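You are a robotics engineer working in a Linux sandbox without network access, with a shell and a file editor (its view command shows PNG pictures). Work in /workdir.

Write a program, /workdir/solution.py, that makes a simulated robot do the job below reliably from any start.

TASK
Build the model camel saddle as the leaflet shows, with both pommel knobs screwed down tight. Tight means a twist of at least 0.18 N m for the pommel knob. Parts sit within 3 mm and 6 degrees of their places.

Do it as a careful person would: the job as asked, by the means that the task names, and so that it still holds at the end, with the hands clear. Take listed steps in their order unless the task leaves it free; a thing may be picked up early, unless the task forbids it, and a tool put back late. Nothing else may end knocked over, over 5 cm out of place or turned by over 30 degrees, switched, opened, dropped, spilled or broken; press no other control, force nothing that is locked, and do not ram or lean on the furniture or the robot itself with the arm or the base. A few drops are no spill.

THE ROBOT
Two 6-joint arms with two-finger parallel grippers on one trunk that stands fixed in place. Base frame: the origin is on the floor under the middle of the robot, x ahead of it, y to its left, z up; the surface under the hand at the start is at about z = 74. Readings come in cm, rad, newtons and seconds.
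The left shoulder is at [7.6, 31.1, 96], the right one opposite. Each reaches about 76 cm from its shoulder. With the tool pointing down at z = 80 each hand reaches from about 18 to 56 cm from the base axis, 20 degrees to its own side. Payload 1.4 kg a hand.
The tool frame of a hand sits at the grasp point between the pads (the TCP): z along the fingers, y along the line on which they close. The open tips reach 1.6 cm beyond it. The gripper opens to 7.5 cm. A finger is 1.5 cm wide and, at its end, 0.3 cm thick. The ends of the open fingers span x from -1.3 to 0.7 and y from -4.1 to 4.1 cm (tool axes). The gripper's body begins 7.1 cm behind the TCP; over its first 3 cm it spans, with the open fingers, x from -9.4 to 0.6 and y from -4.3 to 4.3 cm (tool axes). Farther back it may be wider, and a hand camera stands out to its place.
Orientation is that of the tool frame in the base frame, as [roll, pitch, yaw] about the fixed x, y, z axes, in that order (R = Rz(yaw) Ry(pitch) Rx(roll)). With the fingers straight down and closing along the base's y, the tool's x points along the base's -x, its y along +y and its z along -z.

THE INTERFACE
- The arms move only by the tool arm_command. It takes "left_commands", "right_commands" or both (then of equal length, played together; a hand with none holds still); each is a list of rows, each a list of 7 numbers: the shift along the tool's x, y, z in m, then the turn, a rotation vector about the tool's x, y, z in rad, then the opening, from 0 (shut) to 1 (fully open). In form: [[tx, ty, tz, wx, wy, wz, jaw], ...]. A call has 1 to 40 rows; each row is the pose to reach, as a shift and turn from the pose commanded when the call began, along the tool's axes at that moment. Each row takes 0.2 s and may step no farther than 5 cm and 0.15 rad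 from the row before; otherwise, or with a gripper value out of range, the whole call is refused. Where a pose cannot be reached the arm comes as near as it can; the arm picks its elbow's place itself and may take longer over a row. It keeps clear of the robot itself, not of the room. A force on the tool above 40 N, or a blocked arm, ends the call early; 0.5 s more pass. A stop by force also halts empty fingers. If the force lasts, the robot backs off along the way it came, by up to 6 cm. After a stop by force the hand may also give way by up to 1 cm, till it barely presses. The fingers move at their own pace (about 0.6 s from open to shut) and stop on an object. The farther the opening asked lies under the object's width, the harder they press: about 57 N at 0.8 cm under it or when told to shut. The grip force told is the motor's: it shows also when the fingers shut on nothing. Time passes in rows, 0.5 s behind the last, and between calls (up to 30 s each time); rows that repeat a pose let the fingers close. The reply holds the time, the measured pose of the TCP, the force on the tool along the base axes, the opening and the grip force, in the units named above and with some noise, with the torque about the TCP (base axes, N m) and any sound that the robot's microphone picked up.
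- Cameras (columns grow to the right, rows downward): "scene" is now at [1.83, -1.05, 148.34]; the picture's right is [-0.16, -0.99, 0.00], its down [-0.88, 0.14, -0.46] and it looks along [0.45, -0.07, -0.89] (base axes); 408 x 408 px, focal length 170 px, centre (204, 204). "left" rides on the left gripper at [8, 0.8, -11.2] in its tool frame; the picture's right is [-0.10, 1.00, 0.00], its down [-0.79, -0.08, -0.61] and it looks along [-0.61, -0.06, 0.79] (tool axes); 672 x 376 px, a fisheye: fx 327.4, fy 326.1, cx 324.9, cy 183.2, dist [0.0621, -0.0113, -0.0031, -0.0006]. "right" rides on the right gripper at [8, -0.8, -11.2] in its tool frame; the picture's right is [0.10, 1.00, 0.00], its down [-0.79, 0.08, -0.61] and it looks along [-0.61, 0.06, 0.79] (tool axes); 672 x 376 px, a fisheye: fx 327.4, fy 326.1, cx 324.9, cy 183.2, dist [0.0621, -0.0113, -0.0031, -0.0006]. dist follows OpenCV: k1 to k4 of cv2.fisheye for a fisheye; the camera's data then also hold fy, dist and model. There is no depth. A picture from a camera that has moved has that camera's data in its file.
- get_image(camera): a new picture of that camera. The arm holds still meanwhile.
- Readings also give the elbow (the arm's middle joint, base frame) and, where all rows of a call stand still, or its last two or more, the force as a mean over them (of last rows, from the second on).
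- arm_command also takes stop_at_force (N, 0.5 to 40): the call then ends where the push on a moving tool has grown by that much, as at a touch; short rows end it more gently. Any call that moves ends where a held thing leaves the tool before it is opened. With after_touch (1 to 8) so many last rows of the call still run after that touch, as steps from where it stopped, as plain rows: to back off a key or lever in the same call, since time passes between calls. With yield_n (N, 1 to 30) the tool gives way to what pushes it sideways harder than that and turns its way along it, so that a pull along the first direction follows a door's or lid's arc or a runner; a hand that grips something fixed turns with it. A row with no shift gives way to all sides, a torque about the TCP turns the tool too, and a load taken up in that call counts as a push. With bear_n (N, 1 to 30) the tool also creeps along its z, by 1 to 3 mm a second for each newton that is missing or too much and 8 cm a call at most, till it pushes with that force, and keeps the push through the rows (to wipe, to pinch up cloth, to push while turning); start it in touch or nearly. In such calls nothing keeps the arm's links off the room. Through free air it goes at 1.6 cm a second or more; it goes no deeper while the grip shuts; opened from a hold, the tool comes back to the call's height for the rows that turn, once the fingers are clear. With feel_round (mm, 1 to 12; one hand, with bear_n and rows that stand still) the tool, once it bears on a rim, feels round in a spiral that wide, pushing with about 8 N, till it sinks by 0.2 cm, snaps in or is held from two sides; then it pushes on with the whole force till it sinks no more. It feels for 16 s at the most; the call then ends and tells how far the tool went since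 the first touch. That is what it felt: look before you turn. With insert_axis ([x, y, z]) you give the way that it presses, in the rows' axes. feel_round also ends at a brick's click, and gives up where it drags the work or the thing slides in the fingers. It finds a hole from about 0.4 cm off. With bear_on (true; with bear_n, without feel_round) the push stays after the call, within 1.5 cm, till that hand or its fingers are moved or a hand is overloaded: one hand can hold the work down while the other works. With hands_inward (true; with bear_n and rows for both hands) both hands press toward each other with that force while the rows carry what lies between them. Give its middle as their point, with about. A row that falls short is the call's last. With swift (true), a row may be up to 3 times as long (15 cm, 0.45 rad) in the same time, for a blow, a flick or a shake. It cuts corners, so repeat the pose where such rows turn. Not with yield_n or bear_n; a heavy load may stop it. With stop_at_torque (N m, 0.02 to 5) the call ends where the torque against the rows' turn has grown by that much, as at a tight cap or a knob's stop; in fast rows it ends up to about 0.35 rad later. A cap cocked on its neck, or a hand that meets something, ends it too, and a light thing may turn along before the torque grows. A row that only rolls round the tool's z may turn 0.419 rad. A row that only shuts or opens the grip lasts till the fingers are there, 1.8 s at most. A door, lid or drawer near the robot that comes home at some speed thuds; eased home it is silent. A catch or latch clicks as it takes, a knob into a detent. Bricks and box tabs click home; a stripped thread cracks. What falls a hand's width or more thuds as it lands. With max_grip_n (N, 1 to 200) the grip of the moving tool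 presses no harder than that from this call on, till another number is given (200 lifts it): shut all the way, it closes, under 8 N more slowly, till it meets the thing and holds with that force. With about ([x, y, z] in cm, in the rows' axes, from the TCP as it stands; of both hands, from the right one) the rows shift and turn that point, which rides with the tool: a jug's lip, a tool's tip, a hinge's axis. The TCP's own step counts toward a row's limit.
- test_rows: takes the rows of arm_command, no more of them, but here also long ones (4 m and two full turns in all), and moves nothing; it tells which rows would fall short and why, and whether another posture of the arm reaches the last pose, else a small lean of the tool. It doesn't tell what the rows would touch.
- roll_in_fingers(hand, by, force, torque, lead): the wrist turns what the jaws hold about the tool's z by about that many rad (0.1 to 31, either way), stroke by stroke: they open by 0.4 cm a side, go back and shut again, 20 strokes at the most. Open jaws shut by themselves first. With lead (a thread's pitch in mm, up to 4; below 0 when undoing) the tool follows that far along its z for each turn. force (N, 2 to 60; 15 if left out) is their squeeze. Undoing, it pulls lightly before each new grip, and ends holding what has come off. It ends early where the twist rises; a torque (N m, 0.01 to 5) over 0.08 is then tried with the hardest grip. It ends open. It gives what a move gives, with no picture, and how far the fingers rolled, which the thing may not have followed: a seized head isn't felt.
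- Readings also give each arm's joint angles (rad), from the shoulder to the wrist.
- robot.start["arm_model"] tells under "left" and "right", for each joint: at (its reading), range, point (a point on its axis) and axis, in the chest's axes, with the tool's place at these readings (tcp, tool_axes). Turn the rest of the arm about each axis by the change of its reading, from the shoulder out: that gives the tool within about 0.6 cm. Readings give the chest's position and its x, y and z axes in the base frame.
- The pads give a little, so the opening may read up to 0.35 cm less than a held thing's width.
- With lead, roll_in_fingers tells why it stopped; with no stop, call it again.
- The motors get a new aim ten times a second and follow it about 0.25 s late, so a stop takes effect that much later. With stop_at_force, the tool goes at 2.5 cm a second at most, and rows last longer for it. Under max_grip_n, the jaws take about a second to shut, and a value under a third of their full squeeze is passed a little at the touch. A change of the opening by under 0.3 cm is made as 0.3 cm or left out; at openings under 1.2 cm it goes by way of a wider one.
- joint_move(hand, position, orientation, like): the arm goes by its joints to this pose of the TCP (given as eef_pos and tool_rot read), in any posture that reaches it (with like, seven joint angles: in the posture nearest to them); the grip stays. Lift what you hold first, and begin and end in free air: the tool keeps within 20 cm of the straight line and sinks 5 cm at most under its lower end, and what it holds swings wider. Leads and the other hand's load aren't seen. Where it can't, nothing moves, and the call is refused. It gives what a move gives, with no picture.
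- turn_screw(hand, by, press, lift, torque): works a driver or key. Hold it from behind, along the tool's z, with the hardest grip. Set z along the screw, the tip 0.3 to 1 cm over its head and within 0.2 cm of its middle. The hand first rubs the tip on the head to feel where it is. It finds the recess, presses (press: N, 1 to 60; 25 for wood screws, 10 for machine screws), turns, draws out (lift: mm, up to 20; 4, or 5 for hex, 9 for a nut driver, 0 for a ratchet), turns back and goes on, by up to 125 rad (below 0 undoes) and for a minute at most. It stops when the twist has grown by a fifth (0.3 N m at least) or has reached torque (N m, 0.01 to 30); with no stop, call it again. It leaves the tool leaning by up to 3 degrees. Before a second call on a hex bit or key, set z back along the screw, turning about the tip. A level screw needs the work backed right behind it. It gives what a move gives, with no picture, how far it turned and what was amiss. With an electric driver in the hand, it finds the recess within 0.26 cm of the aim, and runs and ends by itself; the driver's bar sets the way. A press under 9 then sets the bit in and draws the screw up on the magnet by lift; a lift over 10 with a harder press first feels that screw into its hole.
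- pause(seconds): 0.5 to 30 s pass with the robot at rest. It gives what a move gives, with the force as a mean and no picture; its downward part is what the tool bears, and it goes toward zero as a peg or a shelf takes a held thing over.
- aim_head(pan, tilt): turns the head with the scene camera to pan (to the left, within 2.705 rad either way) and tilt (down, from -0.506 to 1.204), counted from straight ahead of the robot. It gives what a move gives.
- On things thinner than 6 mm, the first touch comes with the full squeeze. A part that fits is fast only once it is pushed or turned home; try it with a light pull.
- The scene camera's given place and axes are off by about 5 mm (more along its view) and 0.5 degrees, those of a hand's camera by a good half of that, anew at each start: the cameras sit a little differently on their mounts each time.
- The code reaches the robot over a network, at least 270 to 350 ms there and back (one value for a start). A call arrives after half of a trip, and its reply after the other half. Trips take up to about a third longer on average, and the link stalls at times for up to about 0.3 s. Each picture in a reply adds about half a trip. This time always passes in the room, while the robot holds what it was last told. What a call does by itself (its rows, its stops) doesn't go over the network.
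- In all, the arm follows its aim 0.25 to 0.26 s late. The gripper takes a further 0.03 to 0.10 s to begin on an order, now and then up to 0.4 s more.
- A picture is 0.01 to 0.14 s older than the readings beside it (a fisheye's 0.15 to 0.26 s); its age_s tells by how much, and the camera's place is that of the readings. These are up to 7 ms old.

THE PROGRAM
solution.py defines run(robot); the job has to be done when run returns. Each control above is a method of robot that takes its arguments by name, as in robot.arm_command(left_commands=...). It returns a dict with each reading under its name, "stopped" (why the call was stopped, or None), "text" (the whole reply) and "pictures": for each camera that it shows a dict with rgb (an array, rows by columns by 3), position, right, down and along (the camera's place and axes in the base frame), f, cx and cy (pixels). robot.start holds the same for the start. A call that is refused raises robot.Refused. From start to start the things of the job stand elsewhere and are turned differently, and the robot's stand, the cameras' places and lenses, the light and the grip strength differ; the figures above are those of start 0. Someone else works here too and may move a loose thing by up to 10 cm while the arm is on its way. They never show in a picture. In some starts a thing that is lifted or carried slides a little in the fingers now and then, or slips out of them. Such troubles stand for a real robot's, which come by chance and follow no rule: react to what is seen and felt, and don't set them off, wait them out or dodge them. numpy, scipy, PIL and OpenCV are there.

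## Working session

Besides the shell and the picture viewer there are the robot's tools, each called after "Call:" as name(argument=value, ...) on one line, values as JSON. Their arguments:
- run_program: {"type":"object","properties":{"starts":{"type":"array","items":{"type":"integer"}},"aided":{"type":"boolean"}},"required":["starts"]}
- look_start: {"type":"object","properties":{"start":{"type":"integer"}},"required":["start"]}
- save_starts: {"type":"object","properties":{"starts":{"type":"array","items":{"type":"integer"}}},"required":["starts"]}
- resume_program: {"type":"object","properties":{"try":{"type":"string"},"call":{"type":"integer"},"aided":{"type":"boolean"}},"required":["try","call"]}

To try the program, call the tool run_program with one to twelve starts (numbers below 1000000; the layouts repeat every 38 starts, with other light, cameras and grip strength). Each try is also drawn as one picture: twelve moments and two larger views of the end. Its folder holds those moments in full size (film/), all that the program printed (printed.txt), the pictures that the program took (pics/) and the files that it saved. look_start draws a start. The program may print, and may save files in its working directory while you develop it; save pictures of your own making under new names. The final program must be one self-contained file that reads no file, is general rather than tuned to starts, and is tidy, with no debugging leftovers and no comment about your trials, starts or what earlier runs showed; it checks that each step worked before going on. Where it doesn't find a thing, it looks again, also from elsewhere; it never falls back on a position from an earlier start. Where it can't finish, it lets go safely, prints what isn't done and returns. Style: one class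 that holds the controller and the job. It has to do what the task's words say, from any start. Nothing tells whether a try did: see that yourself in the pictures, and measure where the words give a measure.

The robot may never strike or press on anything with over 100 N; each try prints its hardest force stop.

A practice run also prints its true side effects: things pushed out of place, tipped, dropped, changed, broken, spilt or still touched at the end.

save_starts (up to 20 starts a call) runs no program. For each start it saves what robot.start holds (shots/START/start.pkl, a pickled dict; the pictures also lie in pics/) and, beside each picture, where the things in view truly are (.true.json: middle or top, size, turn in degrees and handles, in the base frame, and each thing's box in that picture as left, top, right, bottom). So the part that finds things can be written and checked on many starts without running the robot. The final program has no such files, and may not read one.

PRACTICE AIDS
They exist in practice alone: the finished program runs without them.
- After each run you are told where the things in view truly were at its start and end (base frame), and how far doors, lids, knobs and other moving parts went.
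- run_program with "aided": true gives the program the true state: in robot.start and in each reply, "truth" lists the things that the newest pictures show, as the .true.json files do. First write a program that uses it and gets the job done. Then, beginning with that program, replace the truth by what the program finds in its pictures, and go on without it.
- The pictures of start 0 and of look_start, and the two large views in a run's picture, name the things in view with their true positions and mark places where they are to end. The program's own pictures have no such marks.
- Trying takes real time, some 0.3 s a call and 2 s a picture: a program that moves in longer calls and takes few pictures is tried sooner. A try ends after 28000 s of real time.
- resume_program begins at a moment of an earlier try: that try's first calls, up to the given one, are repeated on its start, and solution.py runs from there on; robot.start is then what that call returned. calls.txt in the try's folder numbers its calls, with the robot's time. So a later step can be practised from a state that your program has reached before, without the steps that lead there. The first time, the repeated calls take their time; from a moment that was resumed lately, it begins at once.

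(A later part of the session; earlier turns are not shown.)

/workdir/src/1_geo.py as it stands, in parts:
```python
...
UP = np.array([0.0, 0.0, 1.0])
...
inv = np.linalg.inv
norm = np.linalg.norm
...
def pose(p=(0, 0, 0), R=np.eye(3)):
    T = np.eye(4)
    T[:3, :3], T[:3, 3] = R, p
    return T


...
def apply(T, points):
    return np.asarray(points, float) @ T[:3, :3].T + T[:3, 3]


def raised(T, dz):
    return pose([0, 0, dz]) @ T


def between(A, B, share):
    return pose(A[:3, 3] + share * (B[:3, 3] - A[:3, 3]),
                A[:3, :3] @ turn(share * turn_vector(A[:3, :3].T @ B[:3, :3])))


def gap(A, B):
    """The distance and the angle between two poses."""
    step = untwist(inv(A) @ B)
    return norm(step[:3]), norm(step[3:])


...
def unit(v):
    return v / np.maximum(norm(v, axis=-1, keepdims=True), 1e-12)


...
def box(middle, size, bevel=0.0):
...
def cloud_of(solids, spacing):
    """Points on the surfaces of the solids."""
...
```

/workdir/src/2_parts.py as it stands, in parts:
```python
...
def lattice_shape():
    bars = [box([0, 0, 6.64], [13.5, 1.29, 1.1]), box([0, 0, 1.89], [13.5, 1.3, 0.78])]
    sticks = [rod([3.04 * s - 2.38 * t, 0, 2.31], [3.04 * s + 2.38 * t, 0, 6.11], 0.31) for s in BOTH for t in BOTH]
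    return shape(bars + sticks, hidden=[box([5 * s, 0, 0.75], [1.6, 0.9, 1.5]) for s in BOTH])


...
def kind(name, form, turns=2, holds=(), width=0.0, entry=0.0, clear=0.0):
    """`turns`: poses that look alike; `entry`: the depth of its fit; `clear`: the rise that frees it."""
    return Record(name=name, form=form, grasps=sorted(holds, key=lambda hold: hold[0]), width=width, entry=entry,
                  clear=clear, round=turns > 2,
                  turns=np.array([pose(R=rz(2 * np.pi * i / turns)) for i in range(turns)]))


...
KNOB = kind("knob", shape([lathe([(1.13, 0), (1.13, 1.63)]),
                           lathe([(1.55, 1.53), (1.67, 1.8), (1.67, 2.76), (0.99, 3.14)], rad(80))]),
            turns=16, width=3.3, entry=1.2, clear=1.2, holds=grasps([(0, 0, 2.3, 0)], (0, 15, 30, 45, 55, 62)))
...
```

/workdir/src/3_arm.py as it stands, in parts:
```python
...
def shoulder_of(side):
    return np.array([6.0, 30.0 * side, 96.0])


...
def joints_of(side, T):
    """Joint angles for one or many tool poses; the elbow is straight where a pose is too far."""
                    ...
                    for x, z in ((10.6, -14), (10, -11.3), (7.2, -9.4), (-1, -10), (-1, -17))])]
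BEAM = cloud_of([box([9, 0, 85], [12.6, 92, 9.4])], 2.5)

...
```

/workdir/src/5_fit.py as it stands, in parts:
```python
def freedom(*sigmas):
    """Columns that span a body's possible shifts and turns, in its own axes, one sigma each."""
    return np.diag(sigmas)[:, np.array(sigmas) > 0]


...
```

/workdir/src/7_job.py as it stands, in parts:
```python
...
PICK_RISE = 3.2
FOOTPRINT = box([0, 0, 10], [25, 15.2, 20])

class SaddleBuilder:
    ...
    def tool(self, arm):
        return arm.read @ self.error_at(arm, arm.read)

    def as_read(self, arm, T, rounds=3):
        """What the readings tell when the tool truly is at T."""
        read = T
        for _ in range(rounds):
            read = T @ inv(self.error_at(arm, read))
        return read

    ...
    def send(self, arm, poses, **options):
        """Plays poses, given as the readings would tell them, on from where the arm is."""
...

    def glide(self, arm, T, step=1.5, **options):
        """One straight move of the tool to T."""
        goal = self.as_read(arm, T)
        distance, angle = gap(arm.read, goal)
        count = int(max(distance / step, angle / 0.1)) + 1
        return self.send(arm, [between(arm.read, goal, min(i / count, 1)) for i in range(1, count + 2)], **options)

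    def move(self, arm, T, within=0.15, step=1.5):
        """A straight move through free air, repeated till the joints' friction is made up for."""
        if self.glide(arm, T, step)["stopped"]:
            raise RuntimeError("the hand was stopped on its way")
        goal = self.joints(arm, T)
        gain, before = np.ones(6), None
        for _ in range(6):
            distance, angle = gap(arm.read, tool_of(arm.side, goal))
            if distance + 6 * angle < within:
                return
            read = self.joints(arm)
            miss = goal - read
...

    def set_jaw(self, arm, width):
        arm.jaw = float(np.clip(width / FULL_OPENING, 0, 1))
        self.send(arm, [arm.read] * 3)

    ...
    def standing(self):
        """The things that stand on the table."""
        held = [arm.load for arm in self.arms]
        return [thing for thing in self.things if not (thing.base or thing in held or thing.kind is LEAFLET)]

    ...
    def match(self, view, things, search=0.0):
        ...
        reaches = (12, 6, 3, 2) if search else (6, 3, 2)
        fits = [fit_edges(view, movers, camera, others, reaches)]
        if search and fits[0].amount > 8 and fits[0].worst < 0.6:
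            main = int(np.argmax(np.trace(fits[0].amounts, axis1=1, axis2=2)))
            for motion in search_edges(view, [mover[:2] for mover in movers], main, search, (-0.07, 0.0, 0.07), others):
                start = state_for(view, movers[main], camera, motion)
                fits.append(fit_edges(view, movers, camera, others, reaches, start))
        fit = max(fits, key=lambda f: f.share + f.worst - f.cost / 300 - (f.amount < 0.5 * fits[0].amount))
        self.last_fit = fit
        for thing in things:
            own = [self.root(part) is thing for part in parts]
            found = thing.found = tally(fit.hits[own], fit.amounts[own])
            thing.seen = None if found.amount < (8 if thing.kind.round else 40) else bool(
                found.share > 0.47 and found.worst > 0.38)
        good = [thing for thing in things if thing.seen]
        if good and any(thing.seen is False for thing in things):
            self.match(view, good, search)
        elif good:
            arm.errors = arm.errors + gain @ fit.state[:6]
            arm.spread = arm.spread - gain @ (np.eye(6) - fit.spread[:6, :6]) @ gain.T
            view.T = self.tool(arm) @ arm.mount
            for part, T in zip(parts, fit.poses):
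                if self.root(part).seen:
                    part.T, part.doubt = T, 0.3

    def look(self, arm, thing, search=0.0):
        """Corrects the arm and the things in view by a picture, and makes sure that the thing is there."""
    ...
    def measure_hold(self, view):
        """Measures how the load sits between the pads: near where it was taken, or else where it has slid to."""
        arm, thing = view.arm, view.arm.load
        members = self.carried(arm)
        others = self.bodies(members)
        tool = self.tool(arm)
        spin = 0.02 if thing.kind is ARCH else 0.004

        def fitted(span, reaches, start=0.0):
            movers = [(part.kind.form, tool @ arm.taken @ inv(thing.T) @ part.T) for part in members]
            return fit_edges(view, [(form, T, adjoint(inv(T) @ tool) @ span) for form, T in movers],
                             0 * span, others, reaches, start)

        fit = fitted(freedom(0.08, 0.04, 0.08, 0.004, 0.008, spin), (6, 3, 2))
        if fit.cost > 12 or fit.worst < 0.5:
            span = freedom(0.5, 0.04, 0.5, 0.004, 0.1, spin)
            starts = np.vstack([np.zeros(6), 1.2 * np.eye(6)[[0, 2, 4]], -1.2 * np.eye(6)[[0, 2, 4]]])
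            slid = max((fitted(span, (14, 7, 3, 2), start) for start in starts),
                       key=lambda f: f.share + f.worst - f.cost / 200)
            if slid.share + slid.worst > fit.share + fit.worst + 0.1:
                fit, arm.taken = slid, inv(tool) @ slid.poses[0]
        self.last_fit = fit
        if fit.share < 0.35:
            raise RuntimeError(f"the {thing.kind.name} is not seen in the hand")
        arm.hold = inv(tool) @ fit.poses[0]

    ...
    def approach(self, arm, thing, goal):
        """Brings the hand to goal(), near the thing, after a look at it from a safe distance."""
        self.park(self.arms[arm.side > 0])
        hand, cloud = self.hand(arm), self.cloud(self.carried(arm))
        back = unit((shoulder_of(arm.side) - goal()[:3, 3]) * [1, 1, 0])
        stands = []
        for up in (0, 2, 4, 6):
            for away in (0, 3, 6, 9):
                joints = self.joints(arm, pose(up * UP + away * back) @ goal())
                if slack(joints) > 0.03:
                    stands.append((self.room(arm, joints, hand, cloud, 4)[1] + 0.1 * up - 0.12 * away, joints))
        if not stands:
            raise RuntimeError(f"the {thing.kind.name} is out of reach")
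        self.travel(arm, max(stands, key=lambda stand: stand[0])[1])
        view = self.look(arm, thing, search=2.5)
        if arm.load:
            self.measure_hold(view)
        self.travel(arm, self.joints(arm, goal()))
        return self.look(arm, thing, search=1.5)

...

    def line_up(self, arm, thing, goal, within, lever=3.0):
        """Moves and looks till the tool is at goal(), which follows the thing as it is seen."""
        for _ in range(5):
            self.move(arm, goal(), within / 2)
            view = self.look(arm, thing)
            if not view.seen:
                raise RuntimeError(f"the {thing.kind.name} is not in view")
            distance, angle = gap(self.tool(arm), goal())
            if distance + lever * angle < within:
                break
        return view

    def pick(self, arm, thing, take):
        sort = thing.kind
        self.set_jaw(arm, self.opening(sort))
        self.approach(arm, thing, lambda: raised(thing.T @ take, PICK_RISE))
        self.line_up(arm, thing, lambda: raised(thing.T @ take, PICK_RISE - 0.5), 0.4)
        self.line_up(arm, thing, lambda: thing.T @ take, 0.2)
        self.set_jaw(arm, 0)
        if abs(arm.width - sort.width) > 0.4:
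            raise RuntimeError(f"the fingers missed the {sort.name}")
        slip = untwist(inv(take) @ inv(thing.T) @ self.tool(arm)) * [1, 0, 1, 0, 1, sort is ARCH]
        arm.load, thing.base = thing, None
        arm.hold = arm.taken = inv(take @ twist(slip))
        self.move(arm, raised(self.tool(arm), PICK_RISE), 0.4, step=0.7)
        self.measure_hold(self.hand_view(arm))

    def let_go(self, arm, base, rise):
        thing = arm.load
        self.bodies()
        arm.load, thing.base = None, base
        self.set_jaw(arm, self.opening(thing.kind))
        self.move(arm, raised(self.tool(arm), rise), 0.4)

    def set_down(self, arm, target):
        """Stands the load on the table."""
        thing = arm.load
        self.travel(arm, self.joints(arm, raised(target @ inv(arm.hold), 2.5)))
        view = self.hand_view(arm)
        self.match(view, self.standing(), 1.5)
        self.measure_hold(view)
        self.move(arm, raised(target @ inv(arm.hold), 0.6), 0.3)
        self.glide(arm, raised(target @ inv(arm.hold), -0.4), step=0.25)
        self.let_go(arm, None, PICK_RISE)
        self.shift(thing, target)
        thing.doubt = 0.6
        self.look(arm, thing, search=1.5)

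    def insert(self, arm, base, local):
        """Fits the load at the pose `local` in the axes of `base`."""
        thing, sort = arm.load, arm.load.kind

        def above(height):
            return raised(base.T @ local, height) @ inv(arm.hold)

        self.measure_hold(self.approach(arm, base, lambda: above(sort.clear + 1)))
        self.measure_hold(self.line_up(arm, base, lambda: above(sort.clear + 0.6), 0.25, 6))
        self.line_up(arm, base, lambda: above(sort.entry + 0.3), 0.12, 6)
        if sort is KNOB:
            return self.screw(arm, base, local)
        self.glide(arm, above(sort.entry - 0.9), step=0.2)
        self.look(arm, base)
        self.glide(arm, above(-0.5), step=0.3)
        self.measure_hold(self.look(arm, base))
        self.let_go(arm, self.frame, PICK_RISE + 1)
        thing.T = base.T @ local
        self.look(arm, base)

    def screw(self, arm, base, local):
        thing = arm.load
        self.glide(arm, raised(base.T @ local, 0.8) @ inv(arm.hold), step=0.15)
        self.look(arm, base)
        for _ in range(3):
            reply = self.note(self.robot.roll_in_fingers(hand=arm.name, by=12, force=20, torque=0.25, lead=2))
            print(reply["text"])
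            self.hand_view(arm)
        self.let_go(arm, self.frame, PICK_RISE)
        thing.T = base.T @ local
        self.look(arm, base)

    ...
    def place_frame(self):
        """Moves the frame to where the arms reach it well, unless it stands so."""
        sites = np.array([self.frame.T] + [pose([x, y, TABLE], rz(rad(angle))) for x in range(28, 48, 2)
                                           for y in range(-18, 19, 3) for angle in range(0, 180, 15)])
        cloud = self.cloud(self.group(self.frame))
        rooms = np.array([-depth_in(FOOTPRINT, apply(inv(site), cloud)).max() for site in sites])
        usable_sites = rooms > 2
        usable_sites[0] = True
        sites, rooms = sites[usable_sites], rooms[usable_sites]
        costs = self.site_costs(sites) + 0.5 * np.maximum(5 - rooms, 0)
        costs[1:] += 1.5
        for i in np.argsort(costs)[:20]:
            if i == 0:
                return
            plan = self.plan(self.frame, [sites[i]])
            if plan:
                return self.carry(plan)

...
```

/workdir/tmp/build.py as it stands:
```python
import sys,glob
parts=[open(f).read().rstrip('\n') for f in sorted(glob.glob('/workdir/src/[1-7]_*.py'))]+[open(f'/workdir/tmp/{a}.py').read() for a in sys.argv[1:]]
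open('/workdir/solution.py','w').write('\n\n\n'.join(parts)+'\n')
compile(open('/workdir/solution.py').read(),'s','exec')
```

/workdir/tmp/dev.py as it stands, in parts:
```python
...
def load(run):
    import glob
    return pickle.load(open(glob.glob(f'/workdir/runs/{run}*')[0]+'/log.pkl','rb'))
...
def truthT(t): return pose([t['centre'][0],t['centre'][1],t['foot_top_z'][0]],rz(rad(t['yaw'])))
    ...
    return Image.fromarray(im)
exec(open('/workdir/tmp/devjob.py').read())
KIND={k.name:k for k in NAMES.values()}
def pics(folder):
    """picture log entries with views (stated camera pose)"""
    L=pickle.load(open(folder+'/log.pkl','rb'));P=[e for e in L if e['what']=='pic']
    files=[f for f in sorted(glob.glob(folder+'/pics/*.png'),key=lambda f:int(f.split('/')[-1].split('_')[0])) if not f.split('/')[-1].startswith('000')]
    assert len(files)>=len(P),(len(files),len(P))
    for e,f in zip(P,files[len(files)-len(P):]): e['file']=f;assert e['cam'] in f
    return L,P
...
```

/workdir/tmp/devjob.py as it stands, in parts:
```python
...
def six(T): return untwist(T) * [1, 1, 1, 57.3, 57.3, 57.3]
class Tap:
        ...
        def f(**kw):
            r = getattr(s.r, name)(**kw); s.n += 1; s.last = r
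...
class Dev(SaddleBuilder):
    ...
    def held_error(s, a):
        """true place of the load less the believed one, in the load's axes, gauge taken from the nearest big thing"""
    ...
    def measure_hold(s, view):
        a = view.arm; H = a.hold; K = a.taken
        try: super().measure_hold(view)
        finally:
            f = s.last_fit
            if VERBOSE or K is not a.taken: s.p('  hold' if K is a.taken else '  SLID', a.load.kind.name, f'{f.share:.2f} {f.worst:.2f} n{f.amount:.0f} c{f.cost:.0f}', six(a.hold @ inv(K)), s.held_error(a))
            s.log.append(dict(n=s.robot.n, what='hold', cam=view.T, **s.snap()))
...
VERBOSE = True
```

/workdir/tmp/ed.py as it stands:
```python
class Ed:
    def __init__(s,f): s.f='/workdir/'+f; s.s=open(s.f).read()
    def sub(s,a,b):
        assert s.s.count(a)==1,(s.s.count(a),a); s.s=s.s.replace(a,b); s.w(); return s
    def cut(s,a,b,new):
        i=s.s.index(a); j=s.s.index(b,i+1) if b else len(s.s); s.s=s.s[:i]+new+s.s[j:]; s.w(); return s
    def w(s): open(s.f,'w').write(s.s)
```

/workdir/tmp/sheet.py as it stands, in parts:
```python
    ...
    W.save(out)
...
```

```bash
cd /workdir && python3 - <<'EOF'
exec(open('tmp/ed.py').read())
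Ed('src/3_arm.py').sub('BEAM = cloud_of([box([9, 0, 85], [12.6, 92, 9.4])], 2.5)','BEAM = cloud_of([box([9, 0, 85], [18, 96, 15])], 2.5)')
e=Ed('src/7_job.py')
e.sub('part.T, part.doubt = T, 0.3','part.T, part.doubt = T, 0.12')
e.sub('''        view = self.look(arm, thing, search=2.5)
''','''        for other in self.standing():
            other.doubt = max(other.doubt, 0.3)
        view = self.look(arm, thing, search=2.5)
''')
e.sub('+ 0.1 * up - 0.12 * away, joints','+ 0.1 * up - 0.12 * abs(away - 3), joints')
e.sub('''        back = unit((shoulder_of(arm.side) - goal()[:3, 3]) * [1, 1, 0])
''','''        back = unit(goal()[:3, 0] * [1, 1, 0])
''')
e.sub('for away in (0, 3, 6, 9):','for away in (-3, 0, 3, 6, 9):')
e.cut('''        if fit.cost > 12 or fit.worst < 0.5:''','''        self.last_fit = fit
        if fit.share < 0.35''','''        span = freedom(0.4, 0.04, 0.4, 0.004, 0.06, spin)
        starts = [[x, 0, z, 0, 0, 0] for x in (-1, 0, 1) for z in (-1, 0, 1)]
        slid = max((fitted(span, (10, 5, 3, 2), start) for start in starts),
                   key=lambda f: f.share + f.worst - f.cost / 200)
        if slid.share + slid.worst > fit.share + fit.worst + 0.1:
            fit, arm.taken = slid, inv(tool) @ slid.poses[0]
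''')
e.cut('    def insert(','    def screw(','''    def insert(self, arm, base, local):
        """Fits the load at the pose `local` in the axes of `base`."""
        thing, sort = arm.load, arm.load.kind
        aside = np.zeros(3)

        def above(height):
            return raised(base.T @ local @ pose(aside), height) @ inv(arm.hold)

        def lower(height, step):
            """Goes down and tells how high above its seat the load has stayed."""
            self.glide(arm, above(height), step)
            self.measure_hold(self.look(arm, base))
            return (self.tool(arm) @ arm.hold - base.T @ local)[2, 3]

        self.measure_hold(self.approach(arm, base, lambda: above(sort.clear + 1)))
        self.measure_hold(self.line_up(arm, base, lambda: above(sort.clear + 0.6), 0.25, 6))
        for aside in TRIES:
            self.line_up(arm, base, lambda: above(sort.entry + 0.3), 0.12, 6)
            if sort is KNOB:
                return self.screw(arm, base, local)
            if lower(sort.entry - 1.0, 0.2) < sort.entry - 0.45 and any(lower(-depth, 0.3) < 0.4 for depth in (0.5, 1.2)):
                break
            self.move(arm, raised(self.tool(arm), above(sort.entry + 0.7)[2, 3] - self.tool(arm)[2, 3]), 0.3)
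        else:
            raise RuntimeError(f"the {sort.name} does not go in")
        self.let_go(arm, self.frame, PICK_RISE + 1)
        thing.T = base.T @ local
        self.look(arm, base)

''')
e.sub('FOOTPRINT = box','TRIES = np.array([[0, 0, 0], [0, 0, 0], [0.25, 0, 0], [-0.25, 0, 0], [0, 0.2, 0], [0, -0.2, 0], [0.5, 0, 0], [-0.5, 0, 0]])\nFOOTPRINT = box')
e.sub("usable_sites = rooms > 2","usable_sites = (rooms > 2) & np.array([apply(site, FOOTPRINT.corners)[:, 0].min() > 22 for site in sites])")
Ed('src/2_parts.py').sub('box([0, 0, 6.64], [13.5, 1.29, 1.1])','box([0, 0, 6.69], [13.5, 1.29, 1.1])')
EOF
python3 tmp/build.py devjob aided
```

```text
(no output)
```

Call:
run_program(starts=[0], aided=true)

```text
start 0: the program ran to its end; ended at 445 s after 322 calls; force stops 0; side effects: saddle lattice is still touched; picture: runs/011_start0/film.png
truly, at the start (base frame, cm): saddle frame middle [40.3, 3.3, 75.2], turned 144.0 degrees; saddle arch middle [46.4, 27.6, 83.3], turned -88.0 degrees; side lattice middle [48.1, -23.7, 78.7], turned -93.0 degrees; pommel collar middle [31.1, 32.3, 75.5], turned 114.0 degrees; saddle arch middle [46.6, 21.2, 83.3], turned -88.0 degrees; side lattice middle [54.1, -24.0, 78.7], turned -93.0 degrees; pommel collar middle [58.8, 34.5, 75.5], turned 44.0 degrees; saddle seat middle [33.0, -35.6, 75.3], turned -131.0 degrees; pommel knob middle [61.1, -29.1, 75.5], turned 164.0 degrees; pommel knob middle [37.9, -17.0, 75.5], turned -143.0 degrees; arch rack middle [46.5, 24.4, 75.3], turned -88.0 degrees; lattice rack middle [51.1, -23.9, 75.3], turned -93.0 degrees
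truly, at the end (base frame, cm): saddle frame middle [30.2, 3.0, 75.2], turned 89.0 degrees; saddle arch middle [46.4, 27.6, 83.3], turned -88.0 degrees; side lattice middle [24.1, 3.7, 80.9], turned -90.0 degrees; pommel collar middle [31.1, 32.3, 75.5], turned 114.0 degrees; saddle arch middle [46.6, 21.2, 83.3], turned -88.0 degrees; side lattice middle [54.1, -24.0, 78.7], turned -93.0 degrees; pommel collar middle [58.8, 34.5, 75.5], turned 44.0 degrees; pommel knob middle [61.1, -29.1, 75.5], turned 164.0 degrees; arch rack middle [46.5, 24.4, 75.3], turned -88.0 degrees; lattice rack middle [51.1, -23.9, 75.3], turned -93.0 degrees
0.66 0.65 n59 c0 [ 0.01  0.02 -0.   -0.02  0.1   0.08] true-believed [0.09 0.05 0.1 ] yaw 0.2 tilt 1/0.4
[115]  lined up [-0.08 -0.    0.   -0.04 -0.14 -0.11] true-believed [ 0.09 -0.    0.17] yaw -0.1 tilt 1/0.1
[117]   hold side lattice 0.68 0.67 n60 c0 [ 0.01  0.01 -0.02  0.03  0.13  0.07] true-believed [0.05 0.07 0.07] yaw 0.1 tilt 1/0.2
[159]  lined up [ 0.1  -0.07  0.32 -0.22  0.22  0.1 ] true-believed [0.1  0.05 0.12] yaw 0.1 tilt 0/0.3
[161]   hold side lattice 0.62 0.61 n60 c0 [-0.    0.01 -0.01 -0.05  0.09  0.02] true-believed [ 0.11 -0.02  0.18] yaw 0.1 tilt 0/0.1
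[199]  lined up [-0.04  0.07  0.02 -0.01 -0.14  0.05] true-believed [0.1  0.07 0.09] yaw 0.0 tilt 0/0.1
[201]   hold side lattice 0.59 0.58 n60 c0 [-0.    0.01  0.01 -0.08  0.06  0.06] true-believed [ 0.06 -0.01  0.14] yaw 0.1 tilt 1/0.5
[220]  lined up [-0.05  0.05 -0.03 -0.15  0.13  0.2 ] true-believed [0.04 0.06 0.14] yaw 0.2 tilt 0/0.2
[222]   hold side lattice 0.60 0.58 n59 c0 [ 0.01  0.01  0.01 -0.06  0.05  0.1 ] true-believed [0.07 0.03 0.12] yaw 0.1 tilt 1/0.5
[248]  lined up [-0.05  0.04 -0.03 -0.07  0.07 -0.11] true-believed [0.05 0.04 0.14] yaw -0.1 tilt 0/0.1
[250]   hold side lattice 0.63 0.63 n59 c0 [ 0.01 -0.01 -0.03  0.07  0.22 -0.02] true-believed [0.02 0.02 0.13] yaw 0.6 tilt 0/0.3
[268]  lined up [-0.   -0.03  0.03 -0.07 -0.01 -0.16] true-believed [ 0.11 -0.01  0.11] yaw -0.2 tilt 0/0.0
[270]   hold side lattice 0.61 0.60 n59 c0 [-0.    0.    0.01 -0.06  0.09  0.03] true-believed [ 0.13 -0.08  0.3 ] yaw -0.0 tilt 0/0.2
[315]  lined up [-0.21  0.03  0.    0.   -0.24 -0.12] true-believed [0.12 0.02 0.15] yaw -0.1 tilt 0/0.2
[317]   hold side lattice 0.60 0.58 n59 c1 [ 0.   -0.    0.01  0.02  0.32  0.02] true-believed [ 0.14 -0.07  0.3 ] yaw -0.2 tilt 0/0.7
Traceback (most recent call last):
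  File "solution.py", line 1302, in build
    try: super().build()
         ~~~~~~~~~~~~~^^
  File "solution.py", line 1207, in build
    self.fit_next(sort, slots)
    ~~~~~~~~~~~~~^^^^^^^^^^^^^
  File "solution.py", line 1200, in fit_next
    self.insert(plan.arm, base, local)
    ~~~~~~~~~~~^^^^^^^^^^^^^^^^^^^^^^^
  File "solution.py", line 1281, in insert
    s.p('INSERT', arm.load.kind.name, local[:3, 3]); super().insert(arm, base, local); s.show()
                                                     ~~~~~~~~~~~~~~^^^^^^^^^^^^^^^^^^
  File "solution.py", line 1105, in insert
    raise RuntimeError(f"the {sort.name} does not go in")
RuntimeError: the side lattice does not go in
```

```bash
cd /workdir && head -22 runs/011_start0/printed.txt | cut -c1-160; python3 - <<'EOF'
exec(open('tmp/dev.py').read())
L,P=pics('runs/011_start0')
for e in L:
    if e['what']=='send' and (e['n'] in range(108,135) or e['n'] in (160,200,221,249,269,316)): print(e['n'],e['goal'][:3,3],e['read'][:3,3]-e['goal'][:3,3],np.degrees(joints_of(-1,e['read'])-joints_of(-1,e['goal'])).round(1),e['force'])
for p in P:
    if p['n'] in (115,117,161,201,222,250,270,317):
        fr=[t for t in p['truth'] if 'frame' in t['name']][0];la=min([t for t in p['truth'] if t['name']=='side lattice'],key=lambda t:t['centre'][0])
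        print(p['n'],fr['centre'],fr['yaw'],la['centre'],la['yaw'],la['foot_top_z'],apply(inv(truthT(fr)),truthT(la)[:3,3]))
EOF
```

```text
[9] mount [ 0.01  0.07  0.28 -0.04 -0.02  0.  ]
[11]   match l cam [ 0.3 -0.2 -0.6 -3.3 -1.1  1.2] frame:0.90/0.89n142d0.1 collar!!:0.26/0.01n26d0.0 rchrack:0.73/0.72n198d0.1 icerack:0.70/0.66n87d0.3 0.2s
[19] mount [ 0.17 -0.18 -0.05  0.02  0.16  0.11]
[24] PICK left frame [40.42  3.2  74.  ] at [-0. -6.  2.] pitch 0 yaw 180
[44]   hold frame 0.72 0.64 n264 c1 [-0.03 -0.01  0.    0.25 -0.07  0.03] true-believed [-0.28 -0.23 -0.09] yaw -0.0 tilt 0/0.1
[44]  picked w 3.2 error [-0.35 -0.42  0.14 -0.45 -2.9   1.36]
[44] SET DOWN [30.  3. 74.] 90
[46]   hold frame 0.44 0.39 n266 c3 [-0.04 -0.    0.01 -0.33 -0.04 -0.13] true-believed [-0.44 -0.49 -0.17] yaw -0.1 tilt 1/1.2
[52] PICK right side lattice [ 48.35 -23.86  75.1 ] at [0.  0.  6.6] pitch 10 yaw 180
[75]   SLID side lattice 0.70 0.67 n59 c1 [ 0.21  0.   -0.28 -0.08  0.09 -0.03] true-believed [-0.31  0.01 -0.13] yaw 0.0 tilt 1/0.4
[75]  picked w 1.2 error [ 0.01 -0.23 -0.29  2.   -1.31 -1.5 ]
[75] INSERT side lattice [-0.   6.   0.9]
[77]   hold side lattice 0.70 0.61 n60 c1 [-0.    0.01  0.01 -0.18 -0.02 -0.01] true-believed [-0.1   0.09  0.02] yaw 0.2 tilt 2/0.7
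[79]   hold side lattice 0.69 0.63 n60 c0 [-0.01  0.01  0.01 -0.12 -0.    0.02] true-believed [0.09 0.03 0.05] yaw 0.4 tilt 2/0.4
[84]   hold side lattice 0.65 0.62 n60 c0 [-0.01  0.01  0.01 -0.    0.01  0.06] true-believed [0.09 0.04 0.14] yaw -0.0 tilt 1/0.3
[95]  lined up [ 0.06 -0.    0.03 -0.06  0.1  -0.04] true-believed [0.04 0.   0.12] yaw -0.0 tilt 1/0.1
[97]   hold side lattice 0.66 0.65 n59 c0 [ 0.01  0.02 -0.   -0.02  0.1   0.08] true-believed [0.09 0.05 0.1 ] yaw 0.2 tilt 1/0.4
[115]  lined up [-0.08 -0.    0.   -0.04 -0.14 -0.11] true-believed [ 0.09 -0.    0.17] yaw -0.1 tilt 1/0.1
[117]   hold side lattice 0.68 0.67 n60 c0 [ 0.01  0.01 -0.02  0.03  0.13  0.07] true-believed [0.05 0.07 0.07] yaw 0.1 tilt 1/0.2
[159]  lined up [ 0.1  -0.07  0.32 -0.22  0.22  0.1 ] true-believed [0.1  0.05 0.12] yaw 0.1 tilt 0/0.3
[161]   hold side lattice 0.62 0.61 n60 c0 [-0.    0.01 -0.01 -0.05  0.09  0.02] true-believed [ 0.11 -0.02  0.18] yaw 0.1 tilt 0/0.1
[199]  lined up [-0.04  0.07  0.02 -0.01 -0.14  0.05] true-believed [0.1  0.07 0.09] yaw 0.0 tilt 0/0.1
108 [24.34  2.88 83.06] [ 0.07 -0.01  0.04] [ 0.   0.  -0.1  0.1 -0.3  0. ] [0.3, -1.4, -0.1]
109 [24.34  2.88 83.06] [0.02 0.02 0.04] [ 0.1  0.  -0.1  0.1 -0.3 -0.1] [0.0, -0.8, -0.8]
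110 [24.33  2.87 83.04] [-0.05  0.05 -0.02] [ 0.1  0.  -0.  -0.1 -0.  -0.1] [-0.1, 0.3, -0.8]
111 [24.35  2.88 83.06] [-0.   -0.04 -0.1 ] [-0.1  0.   0.2 -0.2  0.2 -0.1] [0.2, 0.7, 0.1]
112 [24.39  2.88 83.13] [-0.1  -0.09 -0.1 ] [-0.1  0.1  0.2  0.   0.3  0.1] [0.0, -0.2, -1.0]
113 [24.42  2.85 83.1 ] [-0.12  0.01 -0.05] [0.1 0.1 0.  0.  0.1 0.1] [-1.1, -4.9, -0.9]
114 [24.35  2.89 83.07] [0.09 0.03 0.03] [-0.1  0.  -0.1 -0.   0.   0. ] [-0.7, 0.1, -0.1]
116 [24.46  2.84 81.76] [ 0.07 -0.01  0.69] [-0.1 -0.9 -0.3  0.9 -0.  -0.1] [-2.9, -2.3, 1.2]
118 [24.43  2.85 83.4 ] [-0.16 -0.06 -0.79] [ 0.2  0.9  0.6 -1.1 -0.1 -0.1] [-0.4, 0.1, -1.1]
119 [24.43  2.85 83.4 ] [ 0.16  0.16 -0.05] [-0.1  0.2 -0.2 -0.3 -0.1 -0. ] [0.5, 0.3, -1.1]
120 [24.41  2.56 83.  ] [-0.03 -0.02  0.2 ] [ 0.1 -0.3  0.   0.2 -0.2 -0.3] [1.2, 2.4, -0.9]
121 [24.41  2.56 83.  ] [-0.02  0.    0.17] [ 0.1 -0.3  0.1  0.1 -0.2  0.1] [-0.6, -0.2, -0.6]
122 [24.41  2.53 82.89] [ 0.01 -0.03  0.11] [-0.  -0.2  0.   0.1  0.   0.2] [-0.7, -1.8, 0.2]
123 [24.41  2.59 83.  ] [-0.03 -0.07 -0.05] [-0.   0.1 -0.1  0.2  0.1  0. ] [-1.0, -1.5, 0.1]
124 [24.45  2.64 83.06] [ 0.03  0.03 -0.09] [-0.1  0.2 -0.1 -0.   0.2 -0. ] [0.4, 1.2, -0.6]
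125 [24.39  2.55 83.08] [ 0.07  0.1  -0.11] [-0.   0.3 -0.2 -0.2  0.  -0.1] [0.7, 0.9, -0.7]
126 [24.37  2.48 83.1 ] [-0.01  0.04 -0.11] [ 0.   0.3 -0.1 -0.   0.  -0.1] [0.0, 0.3, -0.6]
128 [24.4   2.59 83.05] [-0.08 -0.1  -0.02] [ 0.1 -0.   0.1  0.2 -0.1 -0. ] [1.5, 2.1, -1.5]
129 [24.4   2.59 83.05] [ 0.04 -0.01  0.04] [-0.1 -0.1  0.1 -0.1  0.  -0. ] [-0.2, 0.6, -0.6]
130 [24.41  2.6  83.02] [ 0.03 -0.02  0.07] [-0.1 -0.2  0.1 -0.1  0.  -0. ] [0.3, 0.6, 0.2]
131 [24.38  2.6  82.99] [0.02 0.07 0.25] [-0.  -0.3 -0.2  0.3  0.  -0.1] [-0.6, -1.1, -0.2]
132 [24.39  2.54 82.92] [0.07 0.12 0.2 ] [-0.  -0.2 -0.2  0.1  0.   0.1] [1.2, -0.2, 0.8]
133 [24.4   2.59 83.05] [-0.01 -0.04 -0.17] [ 0.1  0.2  0.1 -0.2 -0.1  0.3] [0.4, -0.9, 0.3]
134 [24.39  2.59 83.05] [-0.03 -0.05 -0.17] [ 0.   0.2  0.2 -0.2 -0.1 -0.2] [0.7, -0.6, 0.4]
160 [24.33  2.62 81.76] [-0.01 -0.05  0.92] [ 0.1 -1.  -0.7  1.7 -0.3 -0.2] [-0.2, -0.2, 7.3]
200 [24.48  3.06 81.74] [0.02 0.13 0.95] [ 0.1 -1.2 -0.4  1.  -0.1 -0.2] [-0.3, 0.2, 3.1]
221 [24.55  2.85 81.78] [0.06 0.11 0.83] [-0.  -1.1 -0.4  0.9 -0.  -0.2] [0.0, 0.1, 0.2]
249 [24.21  2.83 81.73] [0.08 0.11 0.75] [ 0.1 -0.7 -0.7  1.2 -0.2  0. ] [1.4, -0.3, 0.8]
269 [24.37  2.32 81.72] [0.09 0.09 0.9 ] [-0.  -0.8 -1.   1.7 -0.1 -0.1] [-0.2, 0.4, 6.3]
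316 [24.36  3.35 81.78] [0.11 0.21 0.87] [ 0.  -1.  -0.6  0.9 -0.1 -0.1] [0.4, 1.7, 6.0]
115 [30.2, 3.0, 75.2] 89.0 [24.2, 3.1, 80.5] -91.0 [76.8, 84.2] [-0.   6.   2.8]
117 [30.2, 3.0, 75.2] 89.0 [24.3, 3.1, 79.8] -91.0 [76.1, 83.5] [-0.   5.9  2.1]
161 [30.2, 3.0, 75.2] 89.0 [24.2, 2.7, 80.1] -91.0 [76.4, 83.7] [-0.4   5.99  2.4 ]
201 [30.2, 3.0, 75.2] 89.0 [24.2, 3.5, 80.1] -91.0 [76.4, 83.8] [0.4  6.01 2.4 ]
222 [30.2, 3.0, 75.2] 89.0 [24.4, 3.2, 80.0] -91.0 [76.3, 83.7] [0.1 5.8 2.3]
250 [30.2, 3.0, 75.2] 89.0 [24.1, 3.2, 79.9] -90.0 [76.2, 83.5] [0.09 6.1  2.2 ]
270 [30.2, 3.0, 75.2] 89.0 [24.2, 2.6, 80.1] -91.0 [76.4, 83.7] [-0.5   5.99  2.4 ]
317 [30.2, 3.0, 75.2] 89.0 [24.2, 3.8, 80.1] -91.0 [76.4, 83.8] [0.7  6.01 2.4 ]
```

```bash
cd /workdir && cat > tmp/dead.py <<'EOF'
exec(open('tmp/dev.py').read())
for d in sys.argv[1:]:
  L=pickle.load(open(d+'/log.pkl','rb'))
  for ai,h in enumerate(('left','right')):
    side=1-2*ai;prev=None;R=[]
    for e in L:
        if e['what']=='send' and e['arm']==h:
            if prev is not None: 
                q0,q1,g=joints_of(side,prev),joints_of(side,e['read']),joints_of(side,e['goal'])
                R.append(np.degrees([g-q0,q1-q0]))
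            prev=e['read']
        elif e['what']=='match' and prev is not None: prev=e['arms'][ai]['read']
    R=np.array(R)
    if len(R)<30: continue
    out=[]
    for j in range(6):
        c,r=R[:,0,j],R[:,1,j];small=np.abs(R[:,0]).max(1)<12
        rev=[(c[i]-r[i])*np.sign(c[i]) for i in range(1,len(R)) if small[i] and abs(c[i])>1.3 and abs(r[i-1])>.25 and c[i]*r[i-1]<0]
        same=[(c[i]-r[i])*np.sign(c[i]) for i in range(1,len(R)) if small[i] and abs(c[i])>1.3 and abs(r[i-1])>.25 and c[i]*r[i-1]>0]
        t=(np.abs(c)<.5)&small&(np.abs(R[:,0]).max(1)<1)
        out.append(f"{np.median(rev) if rev else np.nan:.2f}/{np.median(same) if same else np.nan:.2f}(n{len(rev)}) g{c[t]@r[t]/(c[t]@c[t]):.2f}")
    print(d[5:],h[0],' | '.join(out))
EOF
python3 tmp/dead.py runs/009_start0 runs/011_start0; python3 - <<'EOF'
exec(open('tmp/dev.py').read())
L=pickle.load(open('runs/011_start0/log.pkl','rb'));prev=None;off=np.zeros(6)
for e in L:
    if e['what']=='send' and e['arm']=='right':
        if prev is not None and 105<e['n']<150:
            q0,q1,g=joints_of(-1,prev),joints_of(-1,e['read']),joints_of(-1,e['goal']);off+=np.degrees(g-q1)
            print(e['n'],'want',np.degrees(g-q0)[1:4],'got',np.degrees(q1-q0)[1:4],'off',off[1:4])
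        prev=e['read']
    elif e['what']=='match' and prev is not None:
        if 105<e['n']<150: print('      creep',np.degrees(joints_of(-1,e['arms'][1]['read'])-joints_of(-1,prev))[1:4])
        prev=e['arms'][1]['read']
EOF
```

```text
009_start0 l nan/nan(n0) g0.96 | 0.79/-0.11(n3) g0.35 | 0.91/0.27(n2) g0.68 | 0.51/0.05(n3) g0.55 | nan/nan(n0) g0.70 | nan/nan(n0) g0.71
009_start0 r nan/nan(n0) g0.72 | 0.86/0.49(n1) g0.42 | 0.20/0.41(n4) g0.63 | 0.54/0.40(n4) g0.98 | nan/nan(n0) g0.79 | nan/nan(n0) g0.74
011_start0 r nan/0.10(n0) g0.86 | 0.57/nan(n1) g0.36 | 0.48/0.15(n4) g0.76 | 1.20/0.02(n11) g0.79 | nan/nan(n0) g0.71 | nan/-0.36(n0) g0.87
106 want [ 0.66 -0.16  0.16] got [ 0.09 -0.12  0.09] off [ 0.57 -0.04  0.07]
      creep [-0.   -0.01 -0.01]
108 want [ 0.5  -0.04  0.11] got [ 0.54 -0.18  0.25] off [ 0.54  0.1  -0.06]
109 want [-0.03  0.14 -0.13] got [ 0.   -0.01 -0.  ] off [ 0.5   0.25 -0.19]
110 want [-0.06  0.25 -0.22] got [-0.04  0.24 -0.29] off [ 0.48  0.25 -0.12]
111 want [-0.   -0.1   0.16] got [ 0.03  0.1  -0.08] off [0.44 0.05 0.12]
112 want [-0.05 -0.35  0.41] got [ 0.01 -0.18  0.46] off [ 0.38 -0.11  0.08]
113 want [-0.1  -0.02 -0.21] got [-0.04  0.02 -0.17] off [ 0.32 -0.15  0.03]
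114 want [-0.   -0.06 -0.05] got [ 0.01 -0.16 -0.06] off [ 0.31 -0.05  0.05]
      creep [ 0.08 -0.05  0.02]
116 want [ 1.28  1.27 -2.43] got [ 0.4   0.92 -1.49] off [ 1.19  0.29 -0.9 ]
      creep [ 0.02  0.05 -0.01]
118 want [-0.96 -0.95  1.9 ] got [-0.08 -0.34  0.84] off [ 0.31 -0.32  0.16]
119 want [-0.88 -0.61  1.06] got [-0.66 -0.84  0.76] off [ 0.08 -0.08  0.46]
120 want [-0.17  1.15 -0.42] got [-0.5   1.19 -0.25] off [ 0.41 -0.12  0.29]
121 want [ 0.33 -0.03 -0.17] got [ 0.03  0.03 -0.08] off [ 0.71 -0.17  0.2 ]
122 want [ 0.51 -0.1  -0.09] got [ 0.31 -0.06  0.02] off [ 0.91 -0.22  0.09]
123 want [-0.01 -0.   -0.19] got [ 0.13 -0.07  0.02] off [ 0.78 -0.14 -0.12]
124 want [-0.23  0.07 -0.3 ] got [-0.01 -0.04 -0.34] off [ 0.56 -0.03 -0.08]
125 want [-0.29  0.2   0.22] got [-0.01  0.02  0.04] off [0.28 0.15 0.1 ]
126 want [-0.35  0.23  0.3 ] got [-0.08  0.08  0.3 ] off [0.01 0.3  0.1 ]
      creep [ 0.04  0.06 -0.06]
128 want [-0.11 -0.11 -0.01] got [-0.13 -0.02  0.15] off [ 0.03  0.21 -0.06]
129 want [ 0.02 -0.09 -0.16] got [-0.09 -0.02 -0.24] off [0.14 0.14 0.01]
130 want [ 0.19 -0.12  0.08] got [0. 0. 0.] off [0.34 0.02 0.09]
131 want [ 0.27 -0.17  0.13] got [ 0.02 -0.4   0.43] off [ 0.6   0.25 -0.21]
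132 want [ 0.31  0.33 -0.35] got [ 0.09  0.15 -0.28] off [ 0.81  0.42 -0.27]
133 want [ 0.01  0.18 -0.07] got [ 0.19  0.31 -0.25] off [ 0.63  0.29 -0.09]
134 want [-0.18 -0.13  0.19] got [-0.02  0.04 -0.05] off [0.47 0.11 0.15]
      creep [ 0.09 -0.07  0.1 ]
136 want [-0.23 -0.1   0.13] got [-0.08 -0.01  0.09] off [0.32 0.02 0.19]
137 want [-0.15 -0.09  0.04] got [-0.09  0.04 -0.05] off [ 0.26 -0.1   0.28]
138 want [-0.06 -0.21  0.15] got [-0.02 -0.04  0.08] off [ 0.22 -0.27  0.35]
139 want [-0.06 -0.2   0.01] got [-0.18 -0.36  0.11] off [ 0.34 -0.11  0.25]
140 want [ 0.14  0.28 -0.1 ] got [-0.04 -0.01  0.09] off [0.52 0.19 0.06]
141 want [ 0.31  0.5  -0.32] got [ 0.07  0.54 -0.16] off [ 0.76  0.14 -0.09]
142 want [ 0.27 -0.25 -0.03] got [ 0.1   0.01 -0.11] off [ 0.93 -0.12 -0.  ]
      creep [ 0.11 -0.13  0.11]
144 want [-0.06 -0.2   0.03] got [ 0.04 -0.25 -0.09] off [ 0.83 -0.07  0.11]
145 want [-0.1   0.05  0.11] got [-0.01  0.02  0.04] off [ 0.73 -0.05  0.18]
146 want [-0.16  0.03  0.13] got [ 0.05 -0.13  0.22] off [0.52 0.11 0.09]
147 want [-0.35  0.26 -0.15] got [-0.22  0.29 -0.22] off [0.39 0.08 0.15]
148 want [ 0.07 -0.13  0.07] got [ 0.06  0.02 -0.01] off [ 0.41 -0.07  0.23]
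149 want [ 0.02 -0.27  0.13] got [ 0.03 -0.04  0.04] off [ 0.4  -0.3   0.32]
```

```bash
cd /workdir && python3 - <<'EOF'
exec(open('tmp/ed.py').read())
e=Ed('src/7_job.py')
e.cut('    def glide(','    def set_jaw','''    def glide(self, arm, T, step=1.5, **options):
        """One straight move of the tool to T, with time to settle."""
        goal = self.as_read(arm, T)
        distance, angle = gap(arm.read, goal)
        count = int(max(distance / step, angle / 0.1)) + 1
        return self.send(arm, [between(arm.read, goal, min(i / count, 1)) for i in range(1, count + 4)], **options)

    def move(self, arm, T, step=1.5):
        """A straight move through free air, repeated till the joints' friction is made up for."""
        for _ in range(3):
            stopped = self.glide(arm, T, step)["stopped"]
            distance, angle = gap(self.tool(arm), T)
            if stopped or distance > 2 or angle > 0.1:
                raise RuntimeError("the hand does not get to its place")
            if distance + 6 * angle < 0.5:
                return

''')
e.cut('    def line_up','    def pick','''    def come_down(self, arm, thing, goal, heights, within, lever=0.0):
        """Goes down by steps over goal(), which follows the thing as it is seen.

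        Joints that keep their direction lag steadily, so each step makes up for the miss of the last.
        At the end the point `lever` under the tool is within the given distance of its line.
        """
        for i, height in enumerate([*heights, *[heights[-1]] * 4]):
            if self.glide(arm, raised(goal(), height), 0.5)["stopped"]:
                raise RuntimeError("the hand was stopped on its way down")
            view = self.look(arm, thing)
            if not view.seen:
                raise RuntimeError(f"the {thing.kind.name} is not in view")
            if arm.load and i < len(heights):
                self.measure_hold(view)
            point = goal()[:3, 3] + (height - lever) * UP
            miss = apply(self.tool(arm) @ inv(raised(goal(), height)), point) - point
            if i >= len(heights) - 1 and norm(miss * [1, 1, 0.4]) + 4 * gap(self.tool(arm), goal())[1] < within:
                break

''')
e.sub('''        self.approach(arm, thing, lambda: raised(thing.T @ take, PICK_RISE))
        self.line_up(arm, thing, lambda: raised(thing.T @ take, PICK_RISE - 0.5), 0.4)
        self.line_up(arm, thing, lambda: thing.T @ take, 0.2)
''','''        self.approach(arm, thing, lambda: raised(thing.T @ take, PICK_RISE))
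        self.come_down(arm, thing, lambda: thing.T @ take, (PICK_RISE - 0.7, 1.2, 0.4, 0), 0.15)
''')
e.sub('PICK_RISE), 0.4, step=0.7)','PICK_RISE), 0.7)').sub('self.move(arm, raised(self.tool(arm), rise), 0.4)','self.move(arm, raised(self.tool(arm), rise))').sub('0.6), 0.3)','0.8))')
e.cut('    def insert(','    def screw(','''    def insert(self, arm, base, local):
        """Fits the load at the pose `local` in the axes of `base`."""
        thing, sort = arm.load, arm.load.kind
        aside = np.zeros(3)

        def goal():
            return base.T @ local @ pose(aside) @ inv(arm.hold)

        def lower(height, step):
            """Goes down and tells how high above its seat the load has stayed."""
            self.glide(arm, raised(goal(), height), step)
            self.measure_hold(self.look(arm, base))
            return (self.tool(arm) @ arm.hold - base.T @ local)[2, 3]

        top = max(sort.clear + 1, sort.entry + 2.2)
        self.measure_hold(self.approach(arm, base, lambda: raised(goal(), top)))
        for aside in TRIES:
            self.come_down(arm, base, goal, sort.entry + np.array([1.8, 1.1, 0.65, 0.3]), 0.13, inv(arm.hold)[2, 3])
            if sort is KNOB:
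                return self.screw(arm, base, local)
            if lower(sort.entry - 1.1, 0.2) < sort.entry - 0.45 and any(lower(-depth, 0.3) < 0.4 for depth in (0.5, 0.8)):
                break
            self.move(arm, raised(self.tool(arm), goal()[2, 3] + top - self.tool(arm)[2, 3]), 0.7)
        else:
            raise RuntimeError(f"the {sort.name} does not go in")
        self.let_go(arm, self.frame, PICK_RISE + 1)
        thing.T = base.T @ local
        self.look(arm, base)

''')
e=Ed('tmp/devjob.py')
e.cut('    def line_up','    def pick','''    def come_down(s, arm, thing, goal, heights, *a):
        n = s.robot.n; super().come_down(arm, thing, goal, heights, *a); G = raised(goal(), heights[-1]); T = s.tool(arm)
        s.p(' down', (s.robot.n - n) // 2 - len(heights), 'more; miss', T[:3, 3] - G[:3, 3], six(T @ inv(G))[3:], s.held_error(arm) if arm.load else '')
''')
e.sub("if VERBOSE or K is not","if VERBOSE > 1 or K is not")
EOF
python3 tmp/build.py devjob aided
```

```text
(no output)
```

Call:
run_program(starts=[0], aided=true)

```text
start 0: the program ran to its end; ended at 273 s after 167 calls; force stops 0; side effects: saddle lattice is still touched; picture: runs/012_start0/film.png
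truly, at the start (base frame, cm): saddle frame middle [40.3, 3.3, 75.2], turned 144.0 degrees; saddle arch middle [46.4, 27.6, 83.3], turned -88.0 degrees; side lattice middle [48.1, -23.7, 78.7], turned -93.0 degrees; pommel collar middle [31.1, 32.3, 75.5], turned 114.0 degrees; saddle arch middle [46.6, 21.2, 83.3], turned -88.0 degrees; side lattice middle [54.1, -24.0, 78.7], turned -93.0 degrees; pommel collar middle [58.8, 34.5, 75.5], turned 44.0 degrees; saddle seat middle [33.0, -35.6, 75.3], turned -131.0 degrees; pommel knob middle [61.1, -29.1, 75.5], turned 164.0 degrees; pommel knob middle [37.9, -17.0, 75.5], turned -143.0 degrees; arch rack middle [46.5, 24.4, 75.3], turned -88.0 degrees; lattice rack middle [51.1, -23.9, 75.3], turned -93.0 degrees
truly, at the end (base frame, cm): saddle frame middle [30.1, 2.9, 75.2], turned 89.0 degrees; saddle arch middle [46.4, 27.6, 83.3], turned -88.0 degrees; side lattice middle [24.2, 3.0, 78.6], turned -91.0 degrees; pommel collar middle [31.1, 32.3, 75.5], turned 114.0 degrees; saddle arch middle [46.6, 21.2, 83.3], turned -88.0 degrees; side lattice middle [36.2, 2.9, 79.2], turned -91.0 degrees; saddle seat middle [33.0, -35.6, 75.3], turned -131.0 degrees; pommel knob middle [61.1, -29.1, 75.5], turned 164.0 degrees; pommel knob middle [37.9, -17.0, 75.5], turned -143.0 degrees; arch rack middle [46.5, 24.4, 75.3], turned -88.0 degrees; lattice rack middle [51.1, -23.9, 75.3], turned -93.0 degrees; leaflet middle [77.4, -8.2, 87.3], turned -89.0 degrees
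 0.71 0.67 n60 c4 [ 0.23  0.04 -0.03 -0.28 -2.33  0.18] true-believed [-0.16  0.    0.04] yaw 0.2 tilt 0/2.4
[75]  picked w 1.22 error [-0.16 -0.26 -0.22  1.72 -0.97 -1.61]
[75] INSERT side lattice [0.  6.  0.9]
[77]   SLID side lattice 0.87 0.68 n63 c3 [-0.12 -0.06  0.29 -0.    0.8  -0.14] true-believed [-0.11  0.06 -0.05] yaw -0.3 tilt 1/1.1
[91]  down 2 more; miss [-0.01  0.04 -0.17] [-0.   -0.   -0.06] true-believed [0.15 0.01 0.15] yaw 0.1 tilt 0/0.0
[103]  down 0 more; miss [ 0.03 -0.02 -0.15] [-0.17  0.15  0.22] true-believed [ 0.08 -0.02  0.13] yaw -0.2 tilt 0/0.2
[107]   SLID side lattice 0.63 0.61 n59 c1 [ 0.11  0.01 -0.33  0.06  1.98  0.1 ] true-believed [-0.26 -0.02 -0.3 ] yaw 0.1 tilt 0/2.1
[111]  truth frame [30.1, 2.9] 89.0  lattice[-0.   6.   0.9] y0 t0
[111] PICK right side lattice [ 54.31 -24.12  75.1 ] at [0.  0.  6.6] pitch 10 yaw 180
[128]  down 2 more; miss [ 0.    0.1  -0.04] [ 0.   -0.21  0.11] 
[132]  picked w 1.22 error [-0.04 -0.21 -0.07  1.82 -1.31 -1.35]
[132] INSERT side lattice [-0.  -6.   0.9]
[142]   SLID side lattice 0.71 0.70 n64 c1 [ 0.04 -0.02 -0.11 -0.08  0.81 -0.09] true-believed [-0.14  0.01 -0.17] yaw 0.1 tilt 0/1.1
[148]  down 2 more; miss [-0.05  0.01 -0.05] [-0.05 -0.02  0.04] true-believed [ 0.    0.05 -0.27] yaw -0.0 tilt 1/0.1
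[160]  down 0 more; miss [-0.03 -0.05 -0.05] [-0.2   0.2  -0.07] true-believed [-0.07  0.04 -0.27] yaw 0.1 tilt 1/0.3
[164]   SLID side lattice 0.71 0.69 n57 c1 [ 0.34 -0.01 -0.24  0.   -0.12  0.1 ] true-believed [-0.44 -0.02 -0.51] yaw 0.4 tilt 1/0.2
Traceback (most recent call last):
  File "solution.py", line 1298, in build
    try: super().build()
         ~~~~~~~~~~~~~^^
  File "solution.py", line 1204, in build
    self.fit_next(sort, slots)
    ~~~~~~~~~~~~~^^^^^^^^^^^^^
  File "solution.py", line 1197, in fit_next
    self.insert(plan.arm, base, local)
    ~~~~~~~~~~~^^^^^^^^^^^^^^^^^^^^^^^
  File "solution.py", line 1277, in insert
    s.p('INSERT', arm.load.kind.name, local[:3, 3]); super().insert(arm, base, local); s.show()
                                                     ~~~~~~~~~~~~~~^^^^^^^^^^^^^^^^^^
  File "solution.py", line 1100, in insert
    self.move(arm, raised(self.tool(arm), goal()[2, 3] + top - self.tool(arm)[2, 3]), 0.7)
    ~~~~~~~~~^^^^^^^^^^^^^^^^^^^^^^^^^^^^^^^^^^^^^^^^^^^^^^^^^^^^^^^^^^^^^^^^^^^^^^^^^^^^^
  File "solution.py", line 733, in move
    raise RuntimeError("the hand does not get to its place")
RuntimeError: the hand does not get to its place
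```

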